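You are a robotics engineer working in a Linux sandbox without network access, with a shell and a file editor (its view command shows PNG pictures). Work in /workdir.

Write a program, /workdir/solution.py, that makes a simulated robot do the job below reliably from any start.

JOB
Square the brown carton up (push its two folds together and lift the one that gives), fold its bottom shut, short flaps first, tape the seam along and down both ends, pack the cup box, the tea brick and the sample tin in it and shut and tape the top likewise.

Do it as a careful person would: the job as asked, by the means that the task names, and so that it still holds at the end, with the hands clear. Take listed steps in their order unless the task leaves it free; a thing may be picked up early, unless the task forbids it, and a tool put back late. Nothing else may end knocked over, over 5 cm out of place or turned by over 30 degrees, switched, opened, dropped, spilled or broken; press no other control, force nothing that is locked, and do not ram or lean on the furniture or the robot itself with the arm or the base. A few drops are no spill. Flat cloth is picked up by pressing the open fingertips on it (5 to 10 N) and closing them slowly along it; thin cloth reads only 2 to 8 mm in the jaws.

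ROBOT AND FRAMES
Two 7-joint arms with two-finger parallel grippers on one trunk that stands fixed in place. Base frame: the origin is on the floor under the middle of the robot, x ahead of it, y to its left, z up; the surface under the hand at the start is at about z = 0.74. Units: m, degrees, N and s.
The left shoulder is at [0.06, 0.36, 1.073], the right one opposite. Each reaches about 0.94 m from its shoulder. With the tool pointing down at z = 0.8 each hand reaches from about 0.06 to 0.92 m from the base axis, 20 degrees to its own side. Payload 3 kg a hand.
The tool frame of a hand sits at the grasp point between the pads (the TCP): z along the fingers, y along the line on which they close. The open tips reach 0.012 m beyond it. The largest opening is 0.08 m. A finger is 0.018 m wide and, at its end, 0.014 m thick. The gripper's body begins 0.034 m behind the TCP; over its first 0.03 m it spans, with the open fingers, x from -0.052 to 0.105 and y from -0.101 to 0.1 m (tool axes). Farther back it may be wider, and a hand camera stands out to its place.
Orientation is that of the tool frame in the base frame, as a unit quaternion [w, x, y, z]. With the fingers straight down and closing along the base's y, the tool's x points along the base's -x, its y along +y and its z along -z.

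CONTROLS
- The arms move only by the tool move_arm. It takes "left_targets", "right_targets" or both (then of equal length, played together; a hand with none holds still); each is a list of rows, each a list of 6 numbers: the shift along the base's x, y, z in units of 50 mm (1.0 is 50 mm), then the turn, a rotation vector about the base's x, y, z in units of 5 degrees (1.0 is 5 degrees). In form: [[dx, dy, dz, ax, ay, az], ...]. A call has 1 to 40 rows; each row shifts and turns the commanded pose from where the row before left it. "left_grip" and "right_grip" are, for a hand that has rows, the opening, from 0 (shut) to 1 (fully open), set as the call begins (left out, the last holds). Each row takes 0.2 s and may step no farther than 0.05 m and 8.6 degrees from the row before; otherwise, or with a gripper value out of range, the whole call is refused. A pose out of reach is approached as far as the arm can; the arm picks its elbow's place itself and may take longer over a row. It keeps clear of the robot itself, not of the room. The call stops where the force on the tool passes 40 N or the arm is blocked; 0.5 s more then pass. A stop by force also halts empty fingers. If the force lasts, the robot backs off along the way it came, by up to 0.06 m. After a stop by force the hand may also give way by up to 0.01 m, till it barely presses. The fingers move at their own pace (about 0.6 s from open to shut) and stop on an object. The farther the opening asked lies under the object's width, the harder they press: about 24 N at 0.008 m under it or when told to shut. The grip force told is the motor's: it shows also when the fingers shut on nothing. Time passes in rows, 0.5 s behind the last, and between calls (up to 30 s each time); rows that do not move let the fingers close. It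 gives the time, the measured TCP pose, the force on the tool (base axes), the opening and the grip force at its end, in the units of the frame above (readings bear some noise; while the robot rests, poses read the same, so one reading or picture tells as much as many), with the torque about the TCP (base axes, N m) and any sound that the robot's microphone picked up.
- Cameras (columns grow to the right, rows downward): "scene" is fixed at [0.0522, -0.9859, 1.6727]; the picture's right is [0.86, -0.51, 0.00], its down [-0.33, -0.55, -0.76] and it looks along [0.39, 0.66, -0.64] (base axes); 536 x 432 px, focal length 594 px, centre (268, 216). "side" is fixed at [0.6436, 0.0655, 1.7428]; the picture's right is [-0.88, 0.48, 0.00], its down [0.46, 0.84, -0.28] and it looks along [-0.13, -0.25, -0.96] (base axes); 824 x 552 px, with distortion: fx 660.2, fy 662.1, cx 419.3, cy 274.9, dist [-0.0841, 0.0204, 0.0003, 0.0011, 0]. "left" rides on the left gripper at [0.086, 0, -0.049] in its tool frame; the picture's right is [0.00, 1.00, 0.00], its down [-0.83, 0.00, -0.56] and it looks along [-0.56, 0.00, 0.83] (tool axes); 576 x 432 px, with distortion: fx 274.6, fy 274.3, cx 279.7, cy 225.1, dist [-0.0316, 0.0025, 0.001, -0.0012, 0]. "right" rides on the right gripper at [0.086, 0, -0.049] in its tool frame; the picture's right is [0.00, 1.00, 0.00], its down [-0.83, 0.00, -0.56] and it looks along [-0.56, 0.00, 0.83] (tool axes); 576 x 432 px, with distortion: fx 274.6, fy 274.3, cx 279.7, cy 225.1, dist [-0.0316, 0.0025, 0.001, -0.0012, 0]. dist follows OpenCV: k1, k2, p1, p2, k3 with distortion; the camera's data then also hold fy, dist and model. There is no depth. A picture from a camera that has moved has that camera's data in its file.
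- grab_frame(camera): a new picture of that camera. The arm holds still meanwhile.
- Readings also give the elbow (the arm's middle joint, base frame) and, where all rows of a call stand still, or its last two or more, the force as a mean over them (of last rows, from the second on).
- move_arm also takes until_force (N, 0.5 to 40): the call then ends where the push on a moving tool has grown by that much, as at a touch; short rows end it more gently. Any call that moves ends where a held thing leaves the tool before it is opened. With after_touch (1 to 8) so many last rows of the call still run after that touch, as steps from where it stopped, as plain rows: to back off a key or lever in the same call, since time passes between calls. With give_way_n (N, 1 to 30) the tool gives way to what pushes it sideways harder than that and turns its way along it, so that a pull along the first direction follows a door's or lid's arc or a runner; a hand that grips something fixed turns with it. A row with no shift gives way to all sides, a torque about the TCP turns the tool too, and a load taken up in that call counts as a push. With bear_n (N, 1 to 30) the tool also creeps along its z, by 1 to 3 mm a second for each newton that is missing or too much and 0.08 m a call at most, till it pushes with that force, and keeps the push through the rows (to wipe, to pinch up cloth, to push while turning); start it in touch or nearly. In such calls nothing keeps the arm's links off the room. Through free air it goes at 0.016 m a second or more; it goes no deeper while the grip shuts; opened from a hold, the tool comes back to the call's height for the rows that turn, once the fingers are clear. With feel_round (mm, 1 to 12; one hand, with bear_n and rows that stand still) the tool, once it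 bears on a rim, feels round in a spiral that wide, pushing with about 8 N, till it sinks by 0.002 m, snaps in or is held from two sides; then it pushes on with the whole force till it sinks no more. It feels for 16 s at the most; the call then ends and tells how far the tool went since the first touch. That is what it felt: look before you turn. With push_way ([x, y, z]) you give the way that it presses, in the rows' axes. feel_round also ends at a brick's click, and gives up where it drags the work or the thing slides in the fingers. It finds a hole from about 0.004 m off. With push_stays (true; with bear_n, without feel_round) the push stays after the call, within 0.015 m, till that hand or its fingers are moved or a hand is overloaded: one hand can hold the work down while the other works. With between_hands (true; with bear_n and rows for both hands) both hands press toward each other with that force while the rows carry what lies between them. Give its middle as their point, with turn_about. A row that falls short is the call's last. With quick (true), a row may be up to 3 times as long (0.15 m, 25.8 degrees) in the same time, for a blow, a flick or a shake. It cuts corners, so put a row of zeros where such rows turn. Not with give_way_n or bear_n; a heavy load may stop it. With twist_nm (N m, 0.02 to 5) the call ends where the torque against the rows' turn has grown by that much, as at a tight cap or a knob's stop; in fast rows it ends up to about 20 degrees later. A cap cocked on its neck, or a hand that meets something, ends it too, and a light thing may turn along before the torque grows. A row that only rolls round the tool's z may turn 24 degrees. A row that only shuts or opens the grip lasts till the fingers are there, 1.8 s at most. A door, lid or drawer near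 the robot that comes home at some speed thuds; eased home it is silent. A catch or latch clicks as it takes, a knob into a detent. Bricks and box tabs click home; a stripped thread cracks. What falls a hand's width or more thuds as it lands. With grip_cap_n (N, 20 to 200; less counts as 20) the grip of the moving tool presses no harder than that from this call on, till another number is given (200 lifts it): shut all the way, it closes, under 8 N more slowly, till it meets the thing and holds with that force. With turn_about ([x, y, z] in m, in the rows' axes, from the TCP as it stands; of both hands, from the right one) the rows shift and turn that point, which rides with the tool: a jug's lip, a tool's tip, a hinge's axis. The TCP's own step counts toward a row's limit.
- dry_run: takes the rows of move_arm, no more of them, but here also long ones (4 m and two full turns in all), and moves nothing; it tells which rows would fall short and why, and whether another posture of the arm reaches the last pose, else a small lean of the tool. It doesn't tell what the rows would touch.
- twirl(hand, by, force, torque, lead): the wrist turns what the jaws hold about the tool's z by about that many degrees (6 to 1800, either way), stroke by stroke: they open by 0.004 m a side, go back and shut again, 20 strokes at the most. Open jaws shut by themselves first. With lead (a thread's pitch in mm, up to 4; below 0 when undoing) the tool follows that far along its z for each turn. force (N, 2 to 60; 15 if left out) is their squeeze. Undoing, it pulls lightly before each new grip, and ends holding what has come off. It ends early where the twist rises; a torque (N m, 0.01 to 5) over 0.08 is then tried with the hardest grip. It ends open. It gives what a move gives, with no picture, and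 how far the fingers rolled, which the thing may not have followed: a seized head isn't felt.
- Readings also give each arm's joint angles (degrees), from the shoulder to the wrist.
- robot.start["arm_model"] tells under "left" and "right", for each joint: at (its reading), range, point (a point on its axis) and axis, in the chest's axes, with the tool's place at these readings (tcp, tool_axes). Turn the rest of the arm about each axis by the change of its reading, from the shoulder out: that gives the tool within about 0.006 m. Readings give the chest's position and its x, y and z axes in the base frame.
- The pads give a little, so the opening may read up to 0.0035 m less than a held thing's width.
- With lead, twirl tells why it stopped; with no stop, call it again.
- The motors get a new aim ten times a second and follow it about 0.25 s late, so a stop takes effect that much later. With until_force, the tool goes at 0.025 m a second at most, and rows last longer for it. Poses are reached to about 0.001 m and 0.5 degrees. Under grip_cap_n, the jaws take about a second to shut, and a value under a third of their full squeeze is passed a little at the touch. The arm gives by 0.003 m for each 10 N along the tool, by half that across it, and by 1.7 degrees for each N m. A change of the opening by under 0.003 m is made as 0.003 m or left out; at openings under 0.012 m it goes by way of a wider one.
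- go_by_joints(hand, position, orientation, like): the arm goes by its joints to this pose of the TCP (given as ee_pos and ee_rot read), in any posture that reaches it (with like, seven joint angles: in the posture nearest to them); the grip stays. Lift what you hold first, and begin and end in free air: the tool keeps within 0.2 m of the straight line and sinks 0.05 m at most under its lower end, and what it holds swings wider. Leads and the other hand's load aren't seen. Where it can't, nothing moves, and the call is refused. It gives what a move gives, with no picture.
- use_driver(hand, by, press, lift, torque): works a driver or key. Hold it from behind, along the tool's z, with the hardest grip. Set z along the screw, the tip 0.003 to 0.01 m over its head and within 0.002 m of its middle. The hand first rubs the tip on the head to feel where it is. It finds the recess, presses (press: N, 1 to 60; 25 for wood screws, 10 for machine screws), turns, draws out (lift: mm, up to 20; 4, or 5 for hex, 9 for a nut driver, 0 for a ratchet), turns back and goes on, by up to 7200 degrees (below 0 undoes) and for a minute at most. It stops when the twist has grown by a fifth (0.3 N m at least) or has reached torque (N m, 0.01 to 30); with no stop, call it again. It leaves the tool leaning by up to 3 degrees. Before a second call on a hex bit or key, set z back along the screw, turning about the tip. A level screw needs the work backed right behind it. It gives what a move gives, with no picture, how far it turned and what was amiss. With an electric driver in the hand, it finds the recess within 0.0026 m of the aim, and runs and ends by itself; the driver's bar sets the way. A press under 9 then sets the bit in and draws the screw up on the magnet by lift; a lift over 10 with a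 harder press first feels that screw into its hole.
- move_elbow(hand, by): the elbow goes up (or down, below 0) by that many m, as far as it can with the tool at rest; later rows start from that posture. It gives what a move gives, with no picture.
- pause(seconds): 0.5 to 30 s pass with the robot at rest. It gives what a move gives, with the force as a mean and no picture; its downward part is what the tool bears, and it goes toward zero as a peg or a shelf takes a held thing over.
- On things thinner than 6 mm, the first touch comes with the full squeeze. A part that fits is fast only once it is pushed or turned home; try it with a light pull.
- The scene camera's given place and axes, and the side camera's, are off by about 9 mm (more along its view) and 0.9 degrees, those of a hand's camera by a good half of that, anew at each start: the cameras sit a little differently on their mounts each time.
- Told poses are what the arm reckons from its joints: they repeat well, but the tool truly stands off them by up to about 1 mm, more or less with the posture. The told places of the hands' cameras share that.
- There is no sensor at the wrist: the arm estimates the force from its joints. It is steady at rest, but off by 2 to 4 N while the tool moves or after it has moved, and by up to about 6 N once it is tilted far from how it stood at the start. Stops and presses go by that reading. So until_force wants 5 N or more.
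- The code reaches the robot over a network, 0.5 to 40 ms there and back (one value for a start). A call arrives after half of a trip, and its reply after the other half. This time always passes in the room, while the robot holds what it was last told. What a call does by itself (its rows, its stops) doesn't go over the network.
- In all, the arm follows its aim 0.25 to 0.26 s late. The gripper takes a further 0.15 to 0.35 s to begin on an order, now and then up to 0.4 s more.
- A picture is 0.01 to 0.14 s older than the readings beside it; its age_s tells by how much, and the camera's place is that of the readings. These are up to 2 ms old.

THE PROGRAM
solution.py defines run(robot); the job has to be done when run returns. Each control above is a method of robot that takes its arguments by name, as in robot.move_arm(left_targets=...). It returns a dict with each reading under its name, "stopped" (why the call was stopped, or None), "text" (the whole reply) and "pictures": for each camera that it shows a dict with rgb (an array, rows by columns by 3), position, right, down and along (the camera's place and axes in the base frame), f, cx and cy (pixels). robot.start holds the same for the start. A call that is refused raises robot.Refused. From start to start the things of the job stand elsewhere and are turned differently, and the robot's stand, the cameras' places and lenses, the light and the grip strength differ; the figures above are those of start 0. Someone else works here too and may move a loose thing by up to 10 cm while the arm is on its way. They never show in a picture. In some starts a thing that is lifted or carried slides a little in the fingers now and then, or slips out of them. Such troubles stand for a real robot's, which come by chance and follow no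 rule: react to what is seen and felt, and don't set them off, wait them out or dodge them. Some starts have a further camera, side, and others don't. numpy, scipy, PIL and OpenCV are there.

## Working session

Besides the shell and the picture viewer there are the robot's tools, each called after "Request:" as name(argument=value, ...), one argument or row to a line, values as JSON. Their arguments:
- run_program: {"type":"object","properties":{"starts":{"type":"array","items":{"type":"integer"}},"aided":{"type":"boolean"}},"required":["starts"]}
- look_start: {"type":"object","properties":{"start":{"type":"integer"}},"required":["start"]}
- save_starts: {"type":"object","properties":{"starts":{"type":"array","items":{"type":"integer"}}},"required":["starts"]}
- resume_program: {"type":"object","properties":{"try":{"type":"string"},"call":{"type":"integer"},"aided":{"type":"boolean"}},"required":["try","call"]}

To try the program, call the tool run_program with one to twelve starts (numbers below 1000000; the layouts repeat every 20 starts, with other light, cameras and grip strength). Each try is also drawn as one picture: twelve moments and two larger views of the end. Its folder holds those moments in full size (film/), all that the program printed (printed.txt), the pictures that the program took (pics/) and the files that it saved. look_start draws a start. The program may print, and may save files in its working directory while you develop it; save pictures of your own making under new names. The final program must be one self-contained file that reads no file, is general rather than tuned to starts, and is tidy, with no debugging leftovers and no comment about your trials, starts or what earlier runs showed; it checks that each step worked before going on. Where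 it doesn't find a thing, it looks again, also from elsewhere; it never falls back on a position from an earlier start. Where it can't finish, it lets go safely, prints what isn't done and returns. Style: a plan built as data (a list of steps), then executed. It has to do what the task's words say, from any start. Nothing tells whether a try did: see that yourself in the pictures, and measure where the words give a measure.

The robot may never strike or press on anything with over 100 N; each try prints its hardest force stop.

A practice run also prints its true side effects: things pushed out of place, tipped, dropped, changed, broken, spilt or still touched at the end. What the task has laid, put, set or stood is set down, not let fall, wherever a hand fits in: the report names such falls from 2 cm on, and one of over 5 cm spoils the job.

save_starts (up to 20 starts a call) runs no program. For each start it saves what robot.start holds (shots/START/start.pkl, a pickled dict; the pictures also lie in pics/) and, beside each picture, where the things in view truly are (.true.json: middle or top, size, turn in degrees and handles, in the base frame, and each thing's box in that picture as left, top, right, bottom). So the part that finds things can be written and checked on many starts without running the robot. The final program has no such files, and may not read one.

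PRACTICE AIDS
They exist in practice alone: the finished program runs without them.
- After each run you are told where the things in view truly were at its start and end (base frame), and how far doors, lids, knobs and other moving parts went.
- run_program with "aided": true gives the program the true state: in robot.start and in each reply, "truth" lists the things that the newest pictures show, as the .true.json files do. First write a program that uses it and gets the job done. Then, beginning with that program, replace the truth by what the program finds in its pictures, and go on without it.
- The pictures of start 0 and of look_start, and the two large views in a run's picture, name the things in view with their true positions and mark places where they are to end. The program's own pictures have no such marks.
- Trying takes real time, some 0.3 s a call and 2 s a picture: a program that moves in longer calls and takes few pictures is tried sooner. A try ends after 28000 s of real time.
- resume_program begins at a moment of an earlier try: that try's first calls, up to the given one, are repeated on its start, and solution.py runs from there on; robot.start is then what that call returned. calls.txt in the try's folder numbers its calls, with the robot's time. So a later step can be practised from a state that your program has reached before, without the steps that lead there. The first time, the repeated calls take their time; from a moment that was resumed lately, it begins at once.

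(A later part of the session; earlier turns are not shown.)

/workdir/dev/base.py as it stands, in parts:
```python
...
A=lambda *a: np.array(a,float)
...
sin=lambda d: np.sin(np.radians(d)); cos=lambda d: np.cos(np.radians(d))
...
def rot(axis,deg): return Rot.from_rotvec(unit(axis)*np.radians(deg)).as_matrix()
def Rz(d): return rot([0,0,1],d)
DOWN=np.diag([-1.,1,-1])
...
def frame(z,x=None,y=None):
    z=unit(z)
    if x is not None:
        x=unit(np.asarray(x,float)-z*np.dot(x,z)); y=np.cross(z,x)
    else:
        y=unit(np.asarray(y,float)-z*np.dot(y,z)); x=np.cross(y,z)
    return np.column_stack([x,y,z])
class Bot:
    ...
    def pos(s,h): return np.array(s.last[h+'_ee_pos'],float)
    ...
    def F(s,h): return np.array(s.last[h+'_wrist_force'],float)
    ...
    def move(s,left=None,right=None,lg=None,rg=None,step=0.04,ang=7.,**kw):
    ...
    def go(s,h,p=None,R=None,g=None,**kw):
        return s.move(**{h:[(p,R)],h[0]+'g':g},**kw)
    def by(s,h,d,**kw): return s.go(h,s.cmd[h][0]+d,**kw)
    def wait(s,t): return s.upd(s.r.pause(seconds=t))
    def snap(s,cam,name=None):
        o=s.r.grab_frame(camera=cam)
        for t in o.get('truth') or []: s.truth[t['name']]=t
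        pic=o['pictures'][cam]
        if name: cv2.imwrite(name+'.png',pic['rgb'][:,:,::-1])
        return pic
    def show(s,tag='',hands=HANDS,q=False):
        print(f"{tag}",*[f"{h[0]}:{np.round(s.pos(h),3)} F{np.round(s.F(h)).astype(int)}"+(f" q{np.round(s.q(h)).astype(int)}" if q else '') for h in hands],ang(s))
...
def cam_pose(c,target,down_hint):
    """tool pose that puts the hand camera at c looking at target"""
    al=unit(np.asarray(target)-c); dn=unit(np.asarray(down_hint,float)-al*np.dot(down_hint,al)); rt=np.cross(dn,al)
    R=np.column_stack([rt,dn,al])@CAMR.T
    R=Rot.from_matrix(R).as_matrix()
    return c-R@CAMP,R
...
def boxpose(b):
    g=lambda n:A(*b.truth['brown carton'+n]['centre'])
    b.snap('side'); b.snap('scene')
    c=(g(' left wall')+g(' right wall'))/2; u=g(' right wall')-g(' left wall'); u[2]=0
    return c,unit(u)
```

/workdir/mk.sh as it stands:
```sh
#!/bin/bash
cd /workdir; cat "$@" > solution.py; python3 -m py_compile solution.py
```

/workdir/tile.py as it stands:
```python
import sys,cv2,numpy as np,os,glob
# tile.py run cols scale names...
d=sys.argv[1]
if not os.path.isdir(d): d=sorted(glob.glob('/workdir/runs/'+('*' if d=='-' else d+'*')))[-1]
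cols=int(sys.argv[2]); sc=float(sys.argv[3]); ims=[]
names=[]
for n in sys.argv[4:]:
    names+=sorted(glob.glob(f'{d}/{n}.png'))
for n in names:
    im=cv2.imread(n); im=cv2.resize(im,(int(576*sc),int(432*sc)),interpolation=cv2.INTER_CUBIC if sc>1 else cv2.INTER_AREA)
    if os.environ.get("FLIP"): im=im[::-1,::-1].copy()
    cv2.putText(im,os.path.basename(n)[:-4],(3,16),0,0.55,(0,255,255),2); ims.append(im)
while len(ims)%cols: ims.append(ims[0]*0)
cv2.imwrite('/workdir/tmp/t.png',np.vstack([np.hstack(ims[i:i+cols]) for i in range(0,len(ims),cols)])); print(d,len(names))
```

Request:
resume_program(
  try="019_start15",
  call=74,
  aided=true,
)

```text
start 15: the program ran to its end; ended at 156 s after 21 calls; force stops 0; side effects: none; picture: runs/021_start15/film.png
truly, at the start (base frame, m): brown carton middle [0.5, 0.002, 0.742], turned -93.0 degrees; cup box middle [0.567, 0.316, 0.762], turned -6.0 degrees; brown carton inside top [0.451, 0.004, 0.813], turned -93.0 degrees; tea brick middle [0.655, 0.188, 0.753], turned 141.0 degrees; sample tin middle [0.442, 0.283, 0.762], turned 162.0 degrees; small caddy middle [0.523, 0.415, 0.765], turned 90.0 degrees; clay lid rest middle [0.37, 0.425, 0.753], turned 90.0 degrees; celadon cup middle [0.445, 0.47, 0.755], turned 90.0 degrees; celadon strainer middle [0.605, 0.445, 0.752], turned 90.0 degrees; brown carton back bottom flap middle [0.401, -0.133, 0.751], turned to 0.0 degrees (shut 90.0, open 0.0); caddy stopper middle [0.523, 0.49, 0.751], turned 90.0 degrees; brown carton front bottom flap middle [0.409, 0.007, 0.742], turned to 0.0 degrees (shut 90.0, open 0.0); brown carton left bottom flap middle [0.415, 0.037, 0.748], turned to 0.0 degrees (shut 90.0, open 0.0); brown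 carton back wall middle [0.492, -0.138, 0.751], turned to 178.0 degrees (shut 90.0, open 0.0); brown carton right bottom flap middle [0.403, -0.163, 0.744], turned to -0.0 degrees (shut 90.0, open 0.0); brown carton left wall middle [0.502, 0.032, 0.748], turned to 2.0 degrees (shut 90.0, open 0.0)
truly, at the end (base frame, m): brown carton middle [0.398, -0.011, 0.866], turned -91.0 degrees; cup box middle [0.567, 0.316, 0.762], turned -6.0 degrees; brown carton inside top [0.47, -0.012, 0.916], turned -91.0 degrees; tea brick middle [0.655, 0.188, 0.753], turned 141.0 degrees; sample tin middle [0.442, 0.283, 0.762], turned 162.0 degrees; brown carton left bottom flap middle [0.47, 0.054, 0.923], turned to 82.2 degrees (shut 90.0, open 0.0); brown carton right bottom flap middle [0.47, -0.079, 0.923], turned to 82.4 degrees (shut 90.0, open 0.0); brown carton left wall middle [0.471, 0.089, 0.866], turned to 89.3 degrees (shut 90.0, open 0.0); brown carton right wall middle [0.469, -0.115, 0.866], turned to 89.3 degrees (shut 90.0, open 0.0); brown carton back bottom flap middle [0.542, -0.015, 0.958], turned to 0.1 degrees (shut 90.0, open 0.0); brown carton front bottom flap middle [0.398, -0.011, 0.958], turned to 0.2 degrees (shut 90.0, open 0.0); brown carton back wall middle [0.542, -0.015, 0.866], turned to 90.7 degrees (shut 90.0, open 0.0); brown carton left top flap middle [0.471, 0.089, 0.779], turned to -0.0 degrees (shut 90.0, open 0.0); brown carton right top flap middle [0.469, -0.115, 0.779], turned to -0.0 degrees (shut 90.0, open 0.0); brown carton back top flap middle [0.542, -0.015, 0.775], turned to 0.3 degrees (shut 90.0, open 0.0); brown carton front top flap middle [0.398, -0.011, 0.775], turned to 0.4 degrees (shut 90.0, open 0.0)
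truly, parts that move: brown carton back bottom flap turns from 90 (shut) to 0 (open) degrees: 0 at the start, 0 to 0.1 on the way, 0.1 at the end; brown carton front bottom flap turns from 90 (shut) to 0 (open) degrees: 0 at the start, 0 to 0.2 on the way, 0.2 at the end; brown carton left bottom flap turns from 90 (shut) to 0 (open) degrees: 0 at the start, 0 to 145 on the way, 82.2 at the end; brown carton back wall turns from 90 (shut) to 0 (open) degrees: 178 at the start, 90.7 to 178 on the way, 90.7 at the end; brown carton right bottom flap turns from 90 (shut) to 0 (open) degrees: -0 at the start, -0 to 145.2 on the way, 82.4 at the end; brown carton left wall turns from 90 (shut) to 0 (open) degrees: 2 at the start, 2 to 89.3 on the way, 89.3 at the end; brown carton right wall turns from 90 (shut) to 0 (open) degrees: 87.9 at the start, 87.9 to 89.3 on the way, 89.3 at the end; brown carton left top flap turns from 90 (shut) to 0 (open) degrees: -0 at the start, -0 to -0 on the way, -0 at the end
in l:[0.474 0.073 0.92 ] F[-4  0 11] r:[ 0.47  -0.099  0.92 ] F[ 1  2 17] lbf=128.5 rbf=128.6 rw=87.9 | c[0.399, -0.01, 0.866] y-91.0 t90
held l:[0.474 0.073 0.92 ] F[-3 -1 11] r:[ 0.47  -0.099  0.919] F[ 1  2 16] lbf=128.5 rbf=128.5 rw=87.9 | c[0.399, -0.01, 0.866] y-91.0 t90
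off l:[0.473 0.075 0.957] F[-3  0  1] r:[ 0.47  -0.101  0.958] F[0 1 0] lbf=77 rbf=77.1 rw=88.3 | c[0.399, -0.011, 0.866] y-91.0 t90
55 l:[0.474 0.077 0.92 ] F[-4 -1 10] r:[ 0.471 -0.103  0.919] F[-1  2 12] lbf=143.9 rbf=144.2 rw=89.1 | c[0.399, -0.011, 0.866] y-91.0 t90
55 l:[0.474 0.077 0.919] F[-4 -3 18] r:[ 0.472 -0.103  0.919] F[-2  6 24] btf=1.1 lbf=145 rbf=145.2 rw=89.1 | c[0.4, -0.011, 0.866] y-91.0 t90
off l:[0.473 0.076 0.958] F[-2  0  2] r:[ 0.47  -0.101  0.958] F[0 1 0] lbf=82.1 rbf=82.4 rw=89.3 | c[0.398, -0.011, 0.866] y-91.0 t90
off l:[0.473 0.076 0.957] F[-2 -1  1] r:[ 0.47  -0.102  0.958] F[0 1 2] lbf=82.2 rbf=82.4 rw=89.3 | c[0.398, -0.011, 0.866] y-91.0 t90
off l:[0.473 0.075 0.957] F[-2  0  1] r:[ 0.47  -0.101  0.957] F[0 1 2] lbf=82.2 rbf=82.4 rw=89.3 | c[0.398, -0.011, 0.866] y-91.0 t90
off l:[0.473 0.075 0.957] F[-2 -1  1] r:[ 0.47  -0.1    0.958] F[-1  0  3] lbf=82.2 rbf=82.4 rw=89.3 | c[0.398, -0.011, 0.866] y-91.0 t90
```

```bash
cd /workdir
cat > dev/prim.py <<'E'
def short_flaps(b,zp):
    c,u=boxpose(b); C=A(c[0],c[1],zp)
    if u[1]>0: u=-u
    def pose(sg,a,h,de):
        n=u*sg; R=frame(-(n*cos(de)+Z*sin(de)),x=n)
        return C+n*(0.102-a)+Z*h,R
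    def both(*w,**kw): return b.move(left=[pose(-1,*k) for k in w],right=[pose(1,*k) for k in w],**kw)
    both((-0.04,0.13,35),lg=0.4,rg=0.4); both((-0.03,0.055,35))
    both((-0.01,0.055,35),(0.005,0.052,35),(0.018,0.042,35),(0.022,0.03,35),step=0.008); b.show('s1')
    both((0.02,0.018,40),step=0.008); b.show('s2')
    both((0.016,0.006,48),(0.009,-0.004,61),step=0.004); b.show('s3')
    b.wait(12); both((0.01,0.04,50)); b.show('s4'); both((-0.03,0.15,60))
def yaw(b,c2,deg):
    c,u=boxpose(b)
    if u[1]>0: u=-u
    w=np.cross(Z,u); R=frame(-Z,x=u); p=c-w*0.072; p[2]=0.975
    b.go('left',A(0.45,0.3,1.1),frame(-Z,x=Y))
    b.go('right',p+Z*0.08,R,g=0.4); b.go('right',p); b.go('right',g=0); b.wait(0.5)
    yaw=deg-np.degrees(np.arctan2(u[1],u[0])); c2=A(*c2,c[2])
    way=[(c+(c2-c)*t+Rz(yaw*t)@(p-c)+Z*0.002,Rz(yaw*t)@R) for t in np.linspace(0,1,13)]
    b.move(right=way)
    b.by('right',-Z*0.002); b.go('right',g=0.4); b.wait(0.5); b.by('right',Z*0.06); b.go('right',A(0.5,-0.2,1.1),frame(-Z,x=-Y))
def long_flaps(b,zp):
    c,u=boxpose(b)
    if u[0]<0: u=-u
    w=np.cross(Z,u); C=A(c[0],c[1],zp)
    def pose(sg,a,h,de):
        n=w*sg; R=frame(-(n*cos(de)+Z*sin(de)),x=n)
        return C+n*(0.072-a)+Z*h,R
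    def both(a,h,de,**kw): return b.move(left=[pose(1,a,h,de)],right=[pose(-1,a,h,de)],**kw)
    both(-0.05,0.12,45,lg=0.4,rg=0.4); both(-0.03,0.05,45); b.snap('side')
    for f in (12,20,30,45,60,75,85,90):
        r=0.045; off=0.017
        if both(r*sin(f)-off*cos(f),r*cos(f)+off*sin(f),45,step=0.008)['stopped']: break
        b.show('%d'%f)
    b.wait(10); b.snap('side','a0'); b.snap('scene','a1')
    both(0.02,0.07,45,step=0.01); b.show('off')
    b.move(left=[(A(0.47,0.22,1.1),DOWN)],right=[(A(0.47,-0.3,1.1),DOWN)]); b.snap('side','a2')
E
cat > dev/e12.py <<'E'
def run(robot):
    b=Bot(robot); short_flaps(b,0.918); yaw(b,(0.5,0.0),0); long_flaps(b,0.922)
E
./mk.sh dev/base.py dev/prim.py dev/e12.py
```

```text
(no output)
```

Request:
resume_program(
  try="018_start15",
  call=53,
  aided=true,
)

```text
start 15: the program ran to its end; ended at 139 s after 42 calls; force stops 0; side effects: none; picture: runs/022_start15/film.png
truly, at the start (base frame, m): brown carton middle [0.5, 0.002, 0.742], turned -93.0 degrees; cup box middle [0.567, 0.316, 0.762], turned -6.0 degrees; brown carton inside top [0.451, 0.004, 0.813], turned -93.0 degrees; tea brick middle [0.655, 0.188, 0.753], turned 141.0 degrees; sample tin middle [0.442, 0.283, 0.762], turned 162.0 degrees; small caddy middle [0.523, 0.415, 0.765], turned 90.0 degrees; clay lid rest middle [0.37, 0.425, 0.753], turned 90.0 degrees; celadon cup middle [0.445, 0.47, 0.755], turned 90.0 degrees; celadon strainer middle [0.605, 0.445, 0.752], turned 90.0 degrees; brown carton back bottom flap middle [0.401, -0.133, 0.751], turned to 0.0 degrees (shut 90.0, open 0.0); caddy stopper middle [0.523, 0.49, 0.751], turned 90.0 degrees; brown carton front bottom flap middle [0.409, 0.007, 0.742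], turned to 0.0 degrees (shut 90.0, open 0.0); brown carton left bottom flap middle [0.415, 0.037, 0.748], turned to 0.0 degrees (shut 90.0, open 0.0); brown carton back wall middle [0.492, -0.138, 0.751], turned to 178.0 degrees (shut 90.0, open 0.0); brown carton right bottom flap middle [0.403, -0.163, 0.744], turned to -0.0 degrees (shut 90.0, open 0.0); brown carton left wall middle [0.502, 0.032, 0.748], turned to 2.0 degrees (shut 90.0, open 0.0)
truly, at the end (base frame, m): brown carton middle [0.5, -0.076, 0.866], turned 1.0 degrees; cup box middle [0.567, 0.316, 0.762], turned -6.0 degrees; brown carton inside top [0.499, -0.005, 0.916], turned 1.0 degrees; tea brick middle [0.655, 0.188, 0.753], turned 141.0 degrees; sample tin middle [0.442, 0.283, 0.762], turned 162.0 degrees; brown carton back bottom flap middle [0.504, 0.039, 0.944], turned to 51.7 degrees (shut 90.0, open 0.0); brown carton back wall middle [0.504, 0.067, 0.866], turned to 92.6 degrees (shut 90.0, open 0.0); brown carton left bottom flap middle [0.436, -0.007, 0.918], turned to 90.6 degrees (shut 90.0, open 0.0); brown carton front bottom flap middle [0.499, -0.048, 0.944], turned to 51.8 degrees (shut 90.0, open 0.0); brown carton right bottom flap middle [0.568, -0.002, 0.918], turned to 90.9 degrees (shut 90.0, open 0.0); brown carton left wall middle [0.4, -0.006, 0.866], turned to 87.4 degrees (shut 90.0, open 0.0); brown carton right wall middle [0.604, -0.003, 0.866], turned to 87.4 degrees (shut 90.0, open 0.0); brown carton back top flap middle [0.504, 0.067, 0.775], turned to -0.6 degrees (shut 90.0, open 0.0); red tape gun middle [0.572, -0.358, 0.769], turned -1.0 degrees; small caddy middle [0.523, 0.415, 0.765], turned 90.0 degrees; brown carton front top flap middle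 [0.5, -0.075, 0.775], turned to 1.6 degrees (shut 90.0, open 0.0)
truly, parts that move: brown carton back bottom flap turns from 90 (shut) to 0 (open) degrees: 0 at the start, 0 to 88.4 on the way, 51.7 at the end; brown carton front bottom flap turns from 90 (shut) to 0 (open) degrees: 0 at the start, -0.7 to 88.5 on the way, 51.8 at the end; brown carton left bottom flap turns from 90 (shut) to 0 (open) degrees: 0 at the start, 0 to 149.8 on the way, 90.6 at the end; brown carton back wall turns from 90 (shut) to 0 (open) degrees: 178 at the start, 90.4 to 178 on the way, 92.6 at the end; brown carton right bottom flap turns from 90 (shut) to 0 (open) degrees: -0 at the start, -0 to 150.5 on the way, 90.9 at the end; brown carton left wall turns from 90 (shut) to 0 (open) degrees: 2 at the start, 2 to 89.6 on the way, 87.4 at the end; brown carton right wall turns from 90 (shut) to 0 (open) degrees: 84.7 at the start, 84.7 to 89.6 on the way, 87.4 at the end; brown carton left top flap turns from 90 (shut) to 0 (open) degrees: 0 at the start, 0 to 0 on the way, -0 at the end
s1 l:[0.473 0.067 0.951] F[-3  2  8] r:[ 0.467 -0.092  0.95 ] F[0 1 9] lbf=59.3 rbf=59.6 rw=89.6 | c[0.398, -0.01, 0.866] y-92.0 t90
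s2 l:[0.473 0.068 0.94 ] F[-2 -2 10] r:[ 0.466 -0.093  0.939] F[ 0  4 10] lbf=78.5 rbf=80.6 rw=89.6 | c[0.398, -0.01, 0.866] y-92.0 t90
  OFF left 0.008 3 [  43.    4.  -13.  141.   60.   34. -112.]
s3 l:[0.474 0.08  0.922] F[-1  1 16] r:[ 0.468 -0.104  0.921] F[-1 -2 21] btf=1.6 lbf=149 rbf=149.3 rw=89.6 | c[0.399, -0.01, 0.866] y-92.0 t90
s4 l:[0.473 0.079 0.957] F[-2  0  0] r:[ 0.466 -0.103  0.958] F[-1  0  1] lbf=90.7 rbf=91.1 rw=88.7 | c[0.397, -0.011, 0.866] y-91.0 t90
12 l:[0.501 0.081 0.969] F[-2  4  2] r:[ 0.501 -0.08   0.97 ] F[ 0 -4  4] bbf=9.7 fbf=10.4 lbf=90.6 rbf=91 rw=87.2 | c[0.498, -0.072, 0.866] y0.0 t90
20 l:[0.502 0.076 0.969] F[-2  7  1] r:[ 0.502 -0.074  0.971] F[ 0 -8  1] bbf=15.7 fbf=17.6 lbf=90.6 rbf=91 rw=87.2 | c[0.499, -0.073, 0.868] y1.0 t91
30 l:[0.502 0.068 0.968] F[-1  8  0] r:[ 0.502 -0.066  0.97 ] F[ -2 -10   1] bbf=26.2 fbf=28.9 lbf=90.6 rbf=91 rw=87.2 | c[0.499, -0.074, 0.871] y1.0 t91
45 l:[0.502 0.055 0.964] F[-2  7  2] r:[ 0.502 -0.055  0.966] F[ 0 -7  2] bbf=39 fbf=41.6 lbf=90.6 rbf=90.9 rw=87.2 | c[0.499, -0.074, 0.866] y1.0 t90
60 l:[0.503 0.045 0.96 ] F[-2 10  5] r:[ 0.502 -0.044  0.96 ] F[ 0 -8  7] bbf=51 fbf=57.3 lbf=90.6 rbf=90.9 rw=87.2 | c[0.5, -0.075, 0.866] y1.0 t90
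75 l:[0.502 0.036 0.952] F[-3  6  6] r:[ 0.502 -0.034  0.952] F[ 1 -4  8] bbf=69.2 btf=-1.5 fbf=74.1 ftf=2.7 lbf=90.6 rbf=90.9 rw=87.4 | c[0.5, -0.077, 0.866] y1.0 t90
85 l:[0.502 0.031 0.944] F[-2  3  7] r:[ 0.501 -0.03   0.944] F[ 0 -3  8] bbf=81.8 btf=-1.6 fbf=84.1 ftf=3 lbf=90.6 rbf=90.9 rw=87.3 | c[0.5, -0.078, 0.866] y1.0 t90
90 l:[0.502 0.028 0.941] F[-3  2  7] r:[ 0.501 -0.027  0.94 ] F[ 0 -2  8] bbf=87.4 btf=-1.5 fbf=88.5 ftf=2.9 lbf=90.6 rbf=90.9 rw=87.2 | c[0.5, -0.077, 0.866] y1.0 t90
off l:[0.501 0.051 0.991] F[-2 -1  2] r:[ 0.5   -0.052  0.992] F[1 1 2] bbf=51.7 fbf=51.8 ftf=1.6 lbf=90.6 rbf=90.9 rw=87.4 | c[0.5, -0.076, 0.866] y1.0 t90
```

```bash
cd /workdir
tail -1 runs/022_start15/calls.txt; cat >> dev/prim.py <<'E'
GRIP=A(-0.187,0.034,0)
def gun(o,psi,yaw=0):
    R=Rz(yaw)@rot(Y,psi)@rot(X,90)
    return o+R@GRIP,R@DOWN
def take_gun(b):
    b.go('right',A(0.45,-0.33,1.0),DOWN); b.snap('right'); b.snap('side')
    g=b.truth['red tape gun']; Rg=Rz(g['yaw']); O=A(*g['centre'])-Rg@A(-0.1415,0.0505,0)
    p=O+Rg@GRIP
    b.go('right',p+Z*0.1,Rg@DOWN,g=0.6); b.go('right',p)
    b.go('right',g=0.0,grip_cap_n=200); b.wait(1)
    b.go('right',p+Z*0.06,step=0.02); b.go('right',p+Z*0.3)
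E
cat > dev/e13.py <<'E'
def run(robot):
    b=Bot(robot); c,u=boxpose(b); top=0.924; yw=np.degrees(np.arctan2(u[1],u[0]))
    P=lambda a,h: A(c[0],c[1],top)+u*a+Z*h
    take_gun(b)
    b.go('left',P(-0.075,0.08),Rz(yw)@DOWN,g=0.6); b.go('left',P(-0.075,0.009),step=0.01); b.show('held')
    b.go('right',*gun(P(0.14,0.08),60,yw)); b.show('g',q=True)
    b.go('right',*gun(P(0.14,0.08),120,yw)); b.go('right',*gun(P(0.13,-0.05),120,yw)); b.show('g',q=True)
    b.go('right',*gun(P(0.114,-0.05),120,yw),step=0.003); b.show('press'); b.snap('side','a0'); b.snap('scene','a1')
    for a,h,psi in ((0.112,-0.05,120),(0.112,-0.03,120),(0.112,-0.01,120),(0.112,0.0,120),(0.110,0.007,110),(0.102,0.010,100),(0.08,0.010,90),(0.06,0.010,90)):
        b.go('right',*gun(P(a,h),psi,yw),step=0.005); b.show('%.3f %.3f'%(a,h),hands=['right'])
    b.snap('side','a2'); b.snap('scene','a3')
    b.go('left',P(-0.075,0.08)); b.go('left',*cam_pose(P(0.0,0.12)+Y*0.2,P(0.06,0),-Z),g=1); b.snap('left','a4'); b.show('left gone')
    b.go('right',*gun(P(0.02,0.010),60,yw),step=0.005); b.go('right',*gun(P(-0.06,0.010),45,yw),step=0.005); b.snap('left','a5'); b.show('x')
    print([k for k in b.truth if 'carton' not in k])
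E
./mk.sh dev/base.py dev/prim.py dev/e13.py
```

```text
95 139.5 s grab_frame
```

Request:
resume_program(
  try="022_start15",
  call=95,
  aided=true,
)

```text
start 15: the program ran to its end; ended at 193 s after 35 calls; force stops 0; side effects: none; picture: runs/023_start15/film.png
truly, at the start (base frame, m): brown carton middle [0.5, 0.002, 0.742], turned -93.0 degrees; cup box middle [0.567, 0.316, 0.762], turned -6.0 degrees; brown carton inside top [0.451, 0.004, 0.813], turned -93.0 degrees; tea brick middle [0.655, 0.188, 0.753], turned 141.0 degrees; sample tin middle [0.442, 0.283, 0.762], turned 162.0 degrees; small caddy middle [0.523, 0.415, 0.765], turned 90.0 degrees; clay lid rest middle [0.37, 0.425, 0.753], turned 90.0 degrees; celadon cup middle [0.445, 0.47, 0.755], turned 90.0 degrees; celadon strainer middle [0.605, 0.445, 0.752], turned 90.0 degrees; brown carton back bottom flap middle [0.401, -0.133, 0.751], turned to 0.0 degrees (shut 90.0, open 0.0); caddy stopper middle [0.523, 0.49, 0.751], turned 90.0 degrees; brown carton front bottom flap middle [0.409, 0.007, 0.742], turned to 0.0 degrees (shut 90.0, open 0.0); brown carton left bottom flap middle [0.415, 0.037, 0.748], turned to 0.0 degrees (shut 90.0, open 0.0); brown carton back wall middle [0.492, -0.138, 0.751], turned to 178.0 degrees (shut 90.0, open 0.0); brown carton right bottom flap middle [0.403, -0.163, 0.744], turned to -0.0 degrees (shut 90.0, open 0.0); brown carton left wall middle [0.502, 0.032, 0.748], turned to 2.0 degrees (shut 90.0, open 0.0)
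truly, at the end (base frame, m): brown carton middle [0.497, -0.059, 0.866], turned -1.0 degrees; cup box middle [0.567, 0.316, 0.762], turned -6.0 degrees; brown carton inside top [0.497, 0.013, 0.916], turned -1.0 degrees; tea brick middle [0.655, 0.188, 0.753], turned 141.0 degrees; sample tin middle [0.442, 0.283, 0.762], turned 162.0 degrees; brown carton back bottom flap middle [0.504, 0.056, 0.944], turned to 52.7 degrees (shut 90.0, open 0.0); brown carton back wall middle [0.505, 0.084, 0.866], turned to 92.8 degrees (shut 90.0, open 0.0); brown carton right bottom flap middle [0.567, 0.013, 0.918], turned to 90.8 degrees (shut 90.0, open 0.0); brown carton left bottom flap middle [0.434, 0.012, 0.918], turned to 90.5 degrees (shut 90.0, open 0.0); brown carton front bottom flap middle [0.497, -0.031, 0.944], turned to 51.8 degrees (shut 90.0, open 0.0); brown carton right wall middle [0.602, 0.012, 0.866], turned to 87.2 degrees (shut 90.0, open 0.0); brown carton back top flap middle [0.505, 0.084, 0.775], turned to 1.1 degrees (shut 90.0, open 0.0); brown carton left wall middle [0.399, 0.014, 0.866], turned to 87.2 degrees (shut 90.0, open 0.0); brown carton right top flap middle [0.602, 0.011, 0.779], turned to -0.0 degrees (shut 90.0, open 0.0); brown carton left top flap middle [0.399, 0.014, 0.779], turned to -0.0 degrees (shut 90.0, open 0.0); brown carton front top flap middle [0.497, -0.059, 0.775], turned to 0.9 degrees (shut 90.0, open 0.0)
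truly, parts that move: brown carton back bottom flap turns from 90 (shut) to 0 (open) degrees: 0 at the start, 0 to 89.5 on the way, 52.7 at the end; brown carton front bottom flap turns from 90 (shut) to 0 (open) degrees: 0 at the start, -0.7 to 88.5 on the way, 51.8 at the end; brown carton left bottom flap turns from 90 (shut) to 0 (open) degrees: 0 at the start, 0 to 149.8 on the way, 90.5 at the end; brown carton back wall turns from 90 (shut) to 0 (open) degrees: 178 at the start, 90.4 to 178 on the way, 92.8 at the end; brown carton right bottom flap turns from 90 (shut) to 0 (open) degrees: -0 at the start, -0 to 150.5 on the way, 90.8 at the end; brown carton left wall turns from 90 (shut) to 0 (open) degrees: 2 at the start, 2 to 89.6 on the way, 87.2 at the end; brown carton right wall turns from 90 (shut) to 0 (open) degrees: 84.7 at the start, 84.7 to 89.6 on the way, 87.2 at the end; brown carton left top flap turns from 90 (shut) to 0 (open) degrees: 0 at the start, 0 to 0 on the way, -0 at the end
  STOP stopped in row 6 (right hand): the held thing left the tool; the commanded pose is now the measured one
held l:[ 0.427 -0.006  0.938] F[-1  0 11] r:[ 0.526 -0.374  1.053] F[-2  0  0] bbf=89 btf=2.8 fbf=85.8 ftf=1.3 lbf=90.5 rbf=90.8 rw=87.2 | c[0.496, -0.057, 0.866] y-1.0 t90
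g l:[ 0.427 -0.007  0.937] F[-1 -1 11] q[ 27   6  18 133  -3  41  48] r:[ 0.578 -0.004  1.183] F[1 0 2] q[ 39   5 -22 119 101  77  25] bbf=89.3 btf=2.2 fbf=86.9 ftf=1.8 lbf=90.5 rbf=90.8 rw=87.2 | c[0.496, -0.058, 0.866] y-1.0 t90
g l:[ 0.427 -0.007  0.937] F[-1  0 11] q[ 27   6  18 133  -3  41  48] r:[ 0.755 -0.     1.02 ] F[1 1 2] q[ 29  49 -22  80 111  89  85] bbf=89.5 btf=2.2 fbf=87.2 ftf=1.8 lbf=90.5 rbf=90.8 rw=87.2 | c[0.496, -0.058, 0.866] y-1.0 t90
press l:[ 0.427 -0.007  0.937] F[ 0  0 10] r:[ 0.738 -0.001  1.02 ] F[1 1 2] bbf=89.5 btf=2.2 fbf=87.2 ftf=1.8 lbf=90.5 rbf=90.8 rw=87.2 | c[0.496, -0.058, 0.866] y-1.0 t90
0.112 -0.050 r:[ 0.737 -0.001  1.019] F[1 1 2] bbf=89.5 btf=2.2 fbf=87.2 ftf=1.8 lbf=90.5 rbf=90.8 rw=87.2 | c[0.496, -0.058, 0.866] y-1.0 t90
0.112 -0.030 r:[ 0.736 -0.001  1.039] F[0 0 1] bbf=89.5 btf=2.2 fbf=87.2 ftf=1.8 lbf=90.5 rbf=90.8 rw=87.2 | c[0.496, -0.058, 0.866] y-1.0 t90
0.112 -0.010 r:[ 0.736 -0.     1.059] F[1 1 0] bbf=89.5 btf=2.2 fbf=87.2 ftf=1.8 lbf=90.5 rbf=90.8 rw=87.2 | c[0.496, -0.058, 0.866] y-1.0 t90
0.112 0.000 r:[ 0.736 -0.001  1.069] F[1 2 2] bbf=89.5 btf=2.2 fbf=87.2 ftf=1.8 lbf=90.5 rbf=90.8 rw=87.2 | c[0.496, -0.058, 0.866] y-1.0 t90
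0.110 0.007 r:[ 0.708 -0.002  1.095] F[2 0 2] bbf=89.5 btf=2.2 fbf=87.2 ftf=1.8 lbf=90.5 rbf=90.8 rw=87.2 | c[0.496, -0.058, 0.866] y-1.0 t90
0.102 0.010 r:[ 0.67  -0.002  1.113] F[2 0 3] bbf=89.5 btf=2.2 fbf=87.2 ftf=1.8 lbf=90.5 rbf=90.8 rw=87.2 | c[0.496, -0.058, 0.866] y-1.0 t90
0.080 0.010 r:[ 0.616 -0.004  1.122] F[2 2 3] bbf=89.5 btf=2.1 fbf=87.3 ftf=1.8 lbf=90.5 rbf=90.8 rw=87.2 | c[0.496, -0.058, 0.866] y-1.0 t90
0.060 0.010 r:[ 0.596 -0.004  1.122] F[2 3 2] bbf=89.5 btf=2.1 fbf=87.3 ftf=1.7 lbf=90.5 rbf=90.8 rw=87.2 | c[0.496, -0.058, 0.866] y-1.0 t90
left gone l:[0.519 0.143 0.961] F[-6  1  4] r:[ 0.596 -0.004  1.122] F[0 2 3] bbf=52.7 btf=1.1 fbf=51.8 lbf=90.5 rbf=90.8 rw=87.2 | c[0.497, -0.059, 0.866] y-1.0 t90
x l:[0.518 0.142 0.961] F[-6  2  4] r:[ 0.335 -0.009  1.09 ] F[2 2 2] bbf=52.7 btf=1.1 fbf=51.8 lbf=90.5 rbf=90.8 rw=87.2 | c[0.497, -0.059, 0.866] y-1.0 t90
['cup box', 'tea brick', 'sample tin', 'red tape gun', 'small caddy', 'low tasting cup', 'leaflet']
```

```bash
cd /workdir; sed -n 96,108p runs/023_start15/calls.txt | tr '\n' ';'; python3 tile.py - 2 0.9 a0 a1
```

```text
96 139.5 s grab_frame;97 139.6 s grab_frame;98 140.7 s move_arm;99 140.8 s grab_frame;100 140.8 s grab_frame;101 142.2 s move_arm;102 143.3 s move_arm;103 145.0 s move_arm;104 146.5 s pause;105 147.7 s move_arm;106 149.2 s move_arm;107 151.2 s move_arm;108 153.3 s move_arm;/workdir/runs/023_start15 2
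```

View /workdir/tmp/t.png

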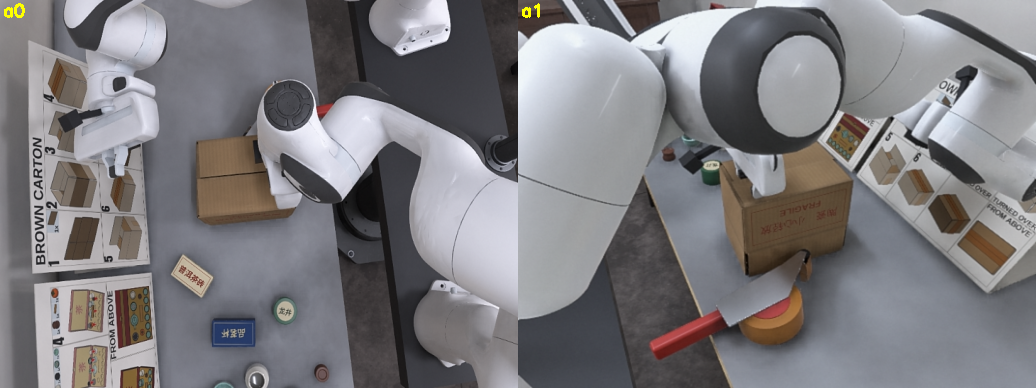

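```bash
cd /workdir; cat > dev/e14.py <<'E'
def run(robot):
    b=Bot(robot)
    b.go('right',A(0.45,-0.33,1.0),DOWN); b.snap('right'); b.snap('side')
    g=b.truth['red tape gun']; Rg=Rz(g['yaw']); O=A(*g['centre'])-Rg@A(-0.1415,0.0505,0)
    p=O+Rg@GRIP
    def pr(t):
        g=b.truth['red tape gun']; print(t,b.last['clock'],b.pos('right'),g['centre'],g['yaw'],g['tilt'],b.last['right_grip_width'],b.last['right_grip_force'],b.F('right')[2],b.last['right_torque'])
    b.go('right',p+Z*0.1,Rg@DOWN,g=0.6); b.go('right',p)
    b.go('right',g=0.0,grip_cap_n=200); b.wait(1); pr('g')
    b.go('right',p+Z*0.06,step=0.02); pr('l')
    for i in range(4): b.wait(2); pr('w')
    for i in range(1,7):
        b.go('right',p+Z*(0.06+0.04*i)); pr('up')
E
./mk.sh dev/base.py dev/prim.py dev/e14.py
```

```text
(no output)
```

Request:
resume_program(
  try="022_start15",
  call=95,
  aided=true,
)

```text
start 15: the program ran to its end; ended at 162 s after 18 calls; force stops 0; side effects: tape gun is still touched; picture: runs/024_start15/film.png
truly, at the start (base frame, m): brown carton middle [0.5, 0.002, 0.742], turned -93.0 degrees; cup box middle [0.567, 0.316, 0.762], turned -6.0 degrees; brown carton inside top [0.451, 0.004, 0.813], turned -93.0 degrees; tea brick middle [0.655, 0.188, 0.753], turned 141.0 degrees; sample tin middle [0.442, 0.283, 0.762], turned 162.0 degrees; small caddy middle [0.523, 0.415, 0.765], turned 90.0 degrees; clay lid rest middle [0.37, 0.425, 0.753], turned 90.0 degrees; celadon cup middle [0.445, 0.47, 0.755], turned 90.0 degrees; celadon strainer middle [0.605, 0.445, 0.752], turned 90.0 degrees; brown carton back bottom flap middle [0.401, -0.133, 0.751], turned to 0.0 degrees (shut 90.0, open 0.0); caddy stopper middle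 [0.523, 0.49, 0.751], turned 90.0 degrees; brown carton front bottom flap middle [0.409, 0.007, 0.742], turned to 0.0 degrees (shut 90.0, open 0.0); brown carton left bottom flap middle [0.415, 0.037, 0.748], turned to 0.0 degrees (shut 90.0, open 0.0); brown carton back wall middle [0.492, -0.138, 0.751], turned to 178.0 degrees (shut 90.0, open 0.0); brown carton right bottom flap middle [0.403, -0.163, 0.744], turned to -0.0 degrees (shut 90.0, open 0.0); brown carton left wall middle [0.502, 0.032, 0.748], turned to 2.0 degrees (shut 90.0, open 0.0)
truly, at the end (base frame, m): brown carton middle [0.5, -0.076, 0.866], turned 1.0 degrees; cup box middle [0.567, 0.316, 0.762], turned -6.0 degrees; brown carton inside top [0.499, -0.005, 0.916], turned 1.0 degrees; tea brick middle [0.655, 0.188, 0.753], turned 141.0 degrees; sample tin middle [0.442, 0.283, 0.762], turned 162.0 degrees; red tape gun middle [0.572, -0.357, 1.068], turned -1.0 degrees; brown carton back bottom flap middle [0.504, 0.039, 0.944], turned to 51.7 degrees (shut 90.0, open 0.0); brown carton back wall middle [0.504, 0.067, 0.866], turned to 92.6 degrees (shut 90.0, open 0.0); brown carton left bottom flap middle [0.436, -0.007, 0.918], turned to 90.6 degrees (shut 90.0, open 0.0); brown carton right bottom flap middle [0.568, -0.002, 0.918], turned to 90.9 degrees (shut 90.0, open 0.0); brown carton front bottom flap middle [0.499, -0.048, 0.944], turned to 51.8 degrees (shut 90.0, open 0.0); brown carton left wall middle [0.4, -0.006, 0.866], turned to 87.4 degrees (shut 90.0, open 0.0); brown carton right wall middle [0.604, -0.003, 0.866], turned to 87.4 degrees (shut 90.0, open 0.0); brown carton back top flap middle [0.504, 0.067, 0.775], turned to -0.6 degrees (shut 90.0, open 0.0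); small caddy middle [0.523, 0.415, 0.765], turned 90.0 degrees; low tasting cup middle [0.48, -0.61, 0.754], turned 90.0 degrees
truly, parts that move: brown carton back bottom flap turns from 90 (shut) to 0 (open) degrees: 0 at the start, 0 to 51.7 on the way, 51.7 at the end; brown carton front bottom flap turns from 90 (shut) to 0 (open) degrees: 0 at the start, 0 to 51.8 on the way, 51.8 at the end; brown carton left bottom flap turns from 90 (shut) to 0 (open) degrees: 0 at the start, 0 to 90.6 on the way, 90.6 at the end; brown carton back wall turns from 90 (shut) to 0 (open) degrees: 178 at the start, 92.6 to 178 on the way, 92.6 at the end; brown carton right bottom flap turns from 90 (shut) to 0 (open) degrees: -0 at the start, -0 to 90.9 on the way, 90.9 at the end; brown carton left wall turns from 90 (shut) to 0 (open) degrees: 2 at the start, 2 to 87.4 on the way, 87.4 at the end; brown carton right wall turns from 90 (shut) to 0 (open) degrees: 87.4 at the start, 87.4 to 87.4 on the way, 87.4 at the end; brown carton back top flap turns from 90 (shut) to 0 (open) degrees: -0.6 at the start, -0.6 to -0.6 on the way, -0.6 at the end
g 146.4 [ 0.5265 -0.3731  0.7683] [0.573, -0.357, 0.769] -1.0 0 0.0218 33.0 0.2 [0.1, -0.46, -0.04]
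l 147.6 [ 0.5262 -0.3735  0.8277] [0.573, -0.357, 0.827] -1.0 1 0.0218 33.0 -5.7 [-0.24, 0.22, 0.07]
w 150.1 [ 0.526  -0.3735  0.8282] [0.572, -0.357, 0.828] -1.0 1 0.0218 33.2 -5.0 [-0.24, 0.24, 0.14]
w 152.7 [ 0.526  -0.3736  0.8282] [0.572, -0.357, 0.828] -1.0 1 0.0218 33.2 -4.8 [-0.24, 0.25, 0.14]
w 155.2 [ 0.526  -0.3736  0.8282] [0.572, -0.357, 0.828] -1.0 1 0.0218 32.7 -4.9 [-0.25, 0.25, 0.14]
w 157.7 [ 0.526  -0.3736  0.8282] [0.572, -0.357, 0.828] -1.0 1 0.0218 32.9 -4.9 [-0.25, 0.24, 0.14]
up 158.5 [ 0.526  -0.3739  0.8673] [0.572, -0.357, 0.867] -1.0 1 0.0218 33.1 -5.0 [-0.13, 0.19, 0.1]
up 159.2 [ 0.5257 -0.3734  0.9079] [0.572, -0.356, 0.908] -1.0 1 0.0218 32.8 -5.1 [-0.19, 0.22, -0.01]
up 160.0 [ 0.5269 -0.3733  0.9475] [0.573, -0.357, 0.948] -1.0 1 0.0218 33.3 -5.6 [-0.35, 0.18, 0.07]
up 160.7 [ 0.526  -0.3735  0.9876] [0.572, -0.357, 0.988] -1.0 1 0.0218 33.2 -5.9 [-0.25, 0.23, 0.07]
up 161.4 [ 0.5268 -0.3738  1.0281] [0.573, -0.357, 1.028] -1.0 1 0.0218 33.4 -5.5 [-0.17, 0.1, 0.18]
up 162.2 [ 0.5258 -0.3734  1.0681] [0.572, -0.357, 1.068] -1.0 1 0.0218 32.9 -5.3 [-0.11, 0.15, 0.07]
```

```bash
cd /workdir
tail -1 runs/024_start15/calls.txt; sed -i 's/    take_gun(b)//' dev/e13.py; ./mk.sh dev/base.py dev/prim.py dev/e13.py; cat > tmp/last.sh <<'E'
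cd /workdir; d=$(ls -d runs/* | tail -1); echo $d; tail -1 $d/calls.txt
E
```

```text
113 162.2 s move_arm
```

Request:
resume_program(
  try="024_start15",
  call=113,
  aided=true,
)

```text
start 15: the program ran to its end; ended at 206 s after 26 calls; force stops 0; side effects: tape gun is still touched; picture: runs/025_start15/film.png
truly, at the start (base frame, m): brown carton middle [0.5, 0.002, 0.742], turned -93.0 degrees; cup box middle [0.567, 0.316, 0.762], turned -6.0 degrees; brown carton inside top [0.451, 0.004, 0.813], turned -93.0 degrees; tea brick middle [0.655, 0.188, 0.753], turned 141.0 degrees; sample tin middle [0.442, 0.283, 0.762], turned 162.0 degrees; small caddy middle [0.523, 0.415, 0.765], turned 90.0 degrees; clay lid rest middle [0.37, 0.425, 0.753], turned 90.0 degrees; celadon cup middle [0.445, 0.47, 0.755], turned 90.0 degrees; celadon strainer middle [0.605, 0.445, 0.752], turned 90.0 degrees; brown carton back bottom flap middle [0.401, -0.133, 0.751], turned to 0.0 degrees (shut 90.0, open 0.0); caddy stopper middle [0.523, 0.49, 0.751], turned 90.0 degrees; brown carton front bottom flap middle [0.409, 0.007, 0.742], turned to 0.0 degrees (shut 90.0, open 0.0); brown carton left bottom flap middle [0.415, 0.037, 0.748], turned to 0.0 degrees (shut 90.0, open 0.0); brown carton back wall middle [0.492, -0.138, 0.751], turned to 178.0 degrees (shut 90.0, open 0.0); brown carton right bottom flap middle [0.403, -0.163, 0.744], turned to -0.0 degrees (shut 90.0, open 0.0); brown carton left wall middle [0.502, 0.032, 0.748], turned to 2.0 degrees (shut 90.0, open 0.0)
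truly, at the end (base frame, m): brown carton middle [0.5, -0.075, 0.866], turned 1.0 degrees; cup box middle [0.567, 0.316, 0.762], turned -6.0 degrees; brown carton inside top [0.498, -0.003, 0.916], turned 1.0 degrees; tea brick middle [0.655, 0.188, 0.753], turned 141.0 degrees; sample tin middle [0.442, 0.283, 0.762], turned 162.0 degrees; red tape gun middle [0.379, -0.009, 1.071], turned 2.0 degrees; brown carton back bottom flap middle [0.504, 0.033, 0.922], turned to 90.2 degrees (shut 90.0, open 0.0); brown carton back wall middle [0.503, 0.069, 0.866], turned to 92.8 degrees (shut 90.0, open 0.0); brown carton right bottom flap middle [0.568, 0.0, 0.918], turned to 90.9 degrees (shut 90.0, open 0.0); brown carton left bottom flap middle [0.435, -0.006, 0.918], turned to 90.5 degrees (shut 90.0, open 0.0); brown carton front bottom flap middle [0.499, -0.039, 0.922], turned to 90.4 degrees (shut 90.0, open 0.0); brown carton right wall middle [0.603, -0.001, 0.866], turned to 87.2 degrees (shut 90.0, open 0.0); brown carton back top flap middle [0.503, 0.068, 0.775], turned to 0.3 degrees (shut 90.0, open 0.0); brown carton left wall middle [0.4, -0.005, 0.866], turned to 87.2 degrees (shut 90.0, open 0.0); brown carton right top flap middle [0.603, -0.001, 0.779], turned to -0.0 degrees (shut 90.0, open 0.0); brown carton left top flap middle [0.4, -0.005, 0.779], turned to -0.0 degrees (shut 90.0, open 0.0)
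truly, parts that move: brown carton back bottom flap turns from 90 (shut) to 0 (open) degrees: 0 at the start, 0 to 90.3 on the way, 90.2 at the end; brown carton front bottom flap turns from 90 (shut) to 0 (open) degrees: 0 at the start, 0 to 90.4 on the way, 90.4 at the end; brown carton left bottom flap turns from 90 (shut) to 0 (open) degrees: 0 at the start, 0 to 90.6 on the way, 90.5 at the end; brown carton back wall turns from 90 (shut) to 0 (open) degrees: 178 at the start, 92.6 to 178 on the way, 92.8 at the end; brown carton right bottom flap turns from 90 (shut) to 0 (open) degrees: -0 at the start, -0 to 90.9 on the way, 90.9 at the end; brown carton left wall turns from 90 (shut) to 0 (open) degrees: 2 at the start, 2 to 87.4 on the way, 87.2 at the end; brown carton right wall turns from 90 (shut) to 0 (open) degrees: 87.4 at the start, 87.2 to 87.4 on the way, 87.2 at the end; brown carton back top flap turns from 90 (shut) to 0 (open) degrees: -0.6 at the start, -0.6 to 0.3 on the way, 0.3 at the end
held l:[ 0.427 -0.006  0.937] F[0 0 9] r:[ 0.526 -0.374  1.068] F[-1  0 -5] bbf=88.9 fbf=88.5 ftf=1.1 lbf=90.6 rbf=90.9 rw=87.3 | c[0.5, -0.076, 0.866] y1.0 t90
g l:[ 0.427 -0.006  0.936] F[0 0 8] q[ 27   6  18 133  -3  41  48] r:[ 0.577 -0.003  1.184] F[ 2  1 -2] q[ 39   5 -22 120 101  77  25] bbf=89.5 fbf=89.1 ftf=1.3 lbf=90.6 rbf=90.9 rw=87.3 | c[0.5, -0.076, 0.866] y1.0 t90
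g l:[ 0.427 -0.006  0.937] F[ 0  1 10] q[ 27   6  18 133  -3  41  48] r:[0.754 0.    1.019] F[ 0  1 -1] q[ 29  48 -22  80 111  89  85] bbf=89.6 fbf=89.2 ftf=1.2 lbf=90.6 rbf=90.9 rw=87.3 | c[0.5, -0.076, 0.866] y1.0 t90
press l:[ 0.427 -0.006  0.937] F[0 0 8] r:[ 0.739 -0.     1.02 ] F[ 3  1 -1] bbf=89.6 fbf=89.2 ftf=1.2 lbf=90.6 rbf=90.9 rw=87.3 | c[0.5, -0.076, 0.867] y1.0 t90
0.112 -0.050 r:[ 0.738 -0.001  1.02 ] F[ 5  2 -1] bbf=89.6 fbf=89.2 ftf=1.2 lbf=90.6 rbf=90.9 rw=87.3 | c[0.5, -0.076, 0.867] y1.0 t90
0.112 -0.030 r:[ 0.737 -0.001  1.038] F[ 4  1 -2] bbf=89.6 fbf=89.2 ftf=1.2 lbf=90.6 rbf=90.9 rw=87.3 | c[0.499, -0.076, 0.867] y1.0 t90
0.112 -0.010 r:[ 0.737 -0.001  1.059] F[ 5  1 -3] bbf=89.7 fbf=89.3 ftf=1.2 lbf=90.6 rbf=90.9 rw=87.3 | c[0.499, -0.076, 0.867] y1.0 t90
0.112 0.000 r:[ 0.737 -0.001  1.07 ] F[ 5  1 -1] bbf=89.7 fbf=89.3 ftf=1.2 lbf=90.6 rbf=90.9 rw=87.3 | c[0.499, -0.076, 0.867] y1.0 t90
0.110 0.007 r:[ 0.708 -0.001  1.096] F[ 1  1 -1] bbf=89.6 fbf=89.2 ftf=1.2 lbf=90.5 rbf=90.9 rw=87.2 | c[0.5, -0.076, 0.866] y1.0 t90
0.102 0.010 r:[ 0.67  -0.002  1.114] F[3 1 3] bbf=90.1 fbf=89.2 ftf=1.2 lbf=90.5 rbf=90.9 rw=87.2 | c[0.5, -0.076, 0.866] y1.0 t90
0.080 0.010 r:[ 0.615 -0.002  1.123] F[2 1 5] bbf=90.3 fbf=90.3 ftf=1.1 lbf=90.5 rbf=90.9 rw=87.2 | c[0.5, -0.075, 0.866] y1.0 t90
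0.060 0.010 r:[ 0.596 -0.003  1.123] F[1 1 6] bbf=90.3 fbf=90.3 ftf=1.1 lbf=90.5 rbf=90.9 rw=87.2 | c[0.5, -0.075, 0.866] y1.0 t90
left gone l:[0.518 0.143 0.962] F[-6  1  6] r:[ 0.596 -0.003  1.123] F[2 0 5] bbf=90.3 fbf=90.4 ftf=1 lbf=90.5 rbf=90.9 rw=87.2 | c[0.5, -0.075, 0.866] y1.0 t90
x l:[0.518 0.143 0.962] F[-6  2  6] r:[ 0.334 -0.009  1.091] F[2 0 2] bbf=90.2 fbf=90.4 lbf=90.5 rbf=90.9 rw=87.2 | c[0.5, -0.075, 0.866] y1.0 t90
['cup box', 'tea brick', 'sample tin', 'red tape gun', 'small caddy', 'low tasting cup']
```

```bash
cd /workdir; python3 tile.py - 2 1.1 a1 a3 a4 a5
```

```text
/workdir/runs/025_start15 4
```

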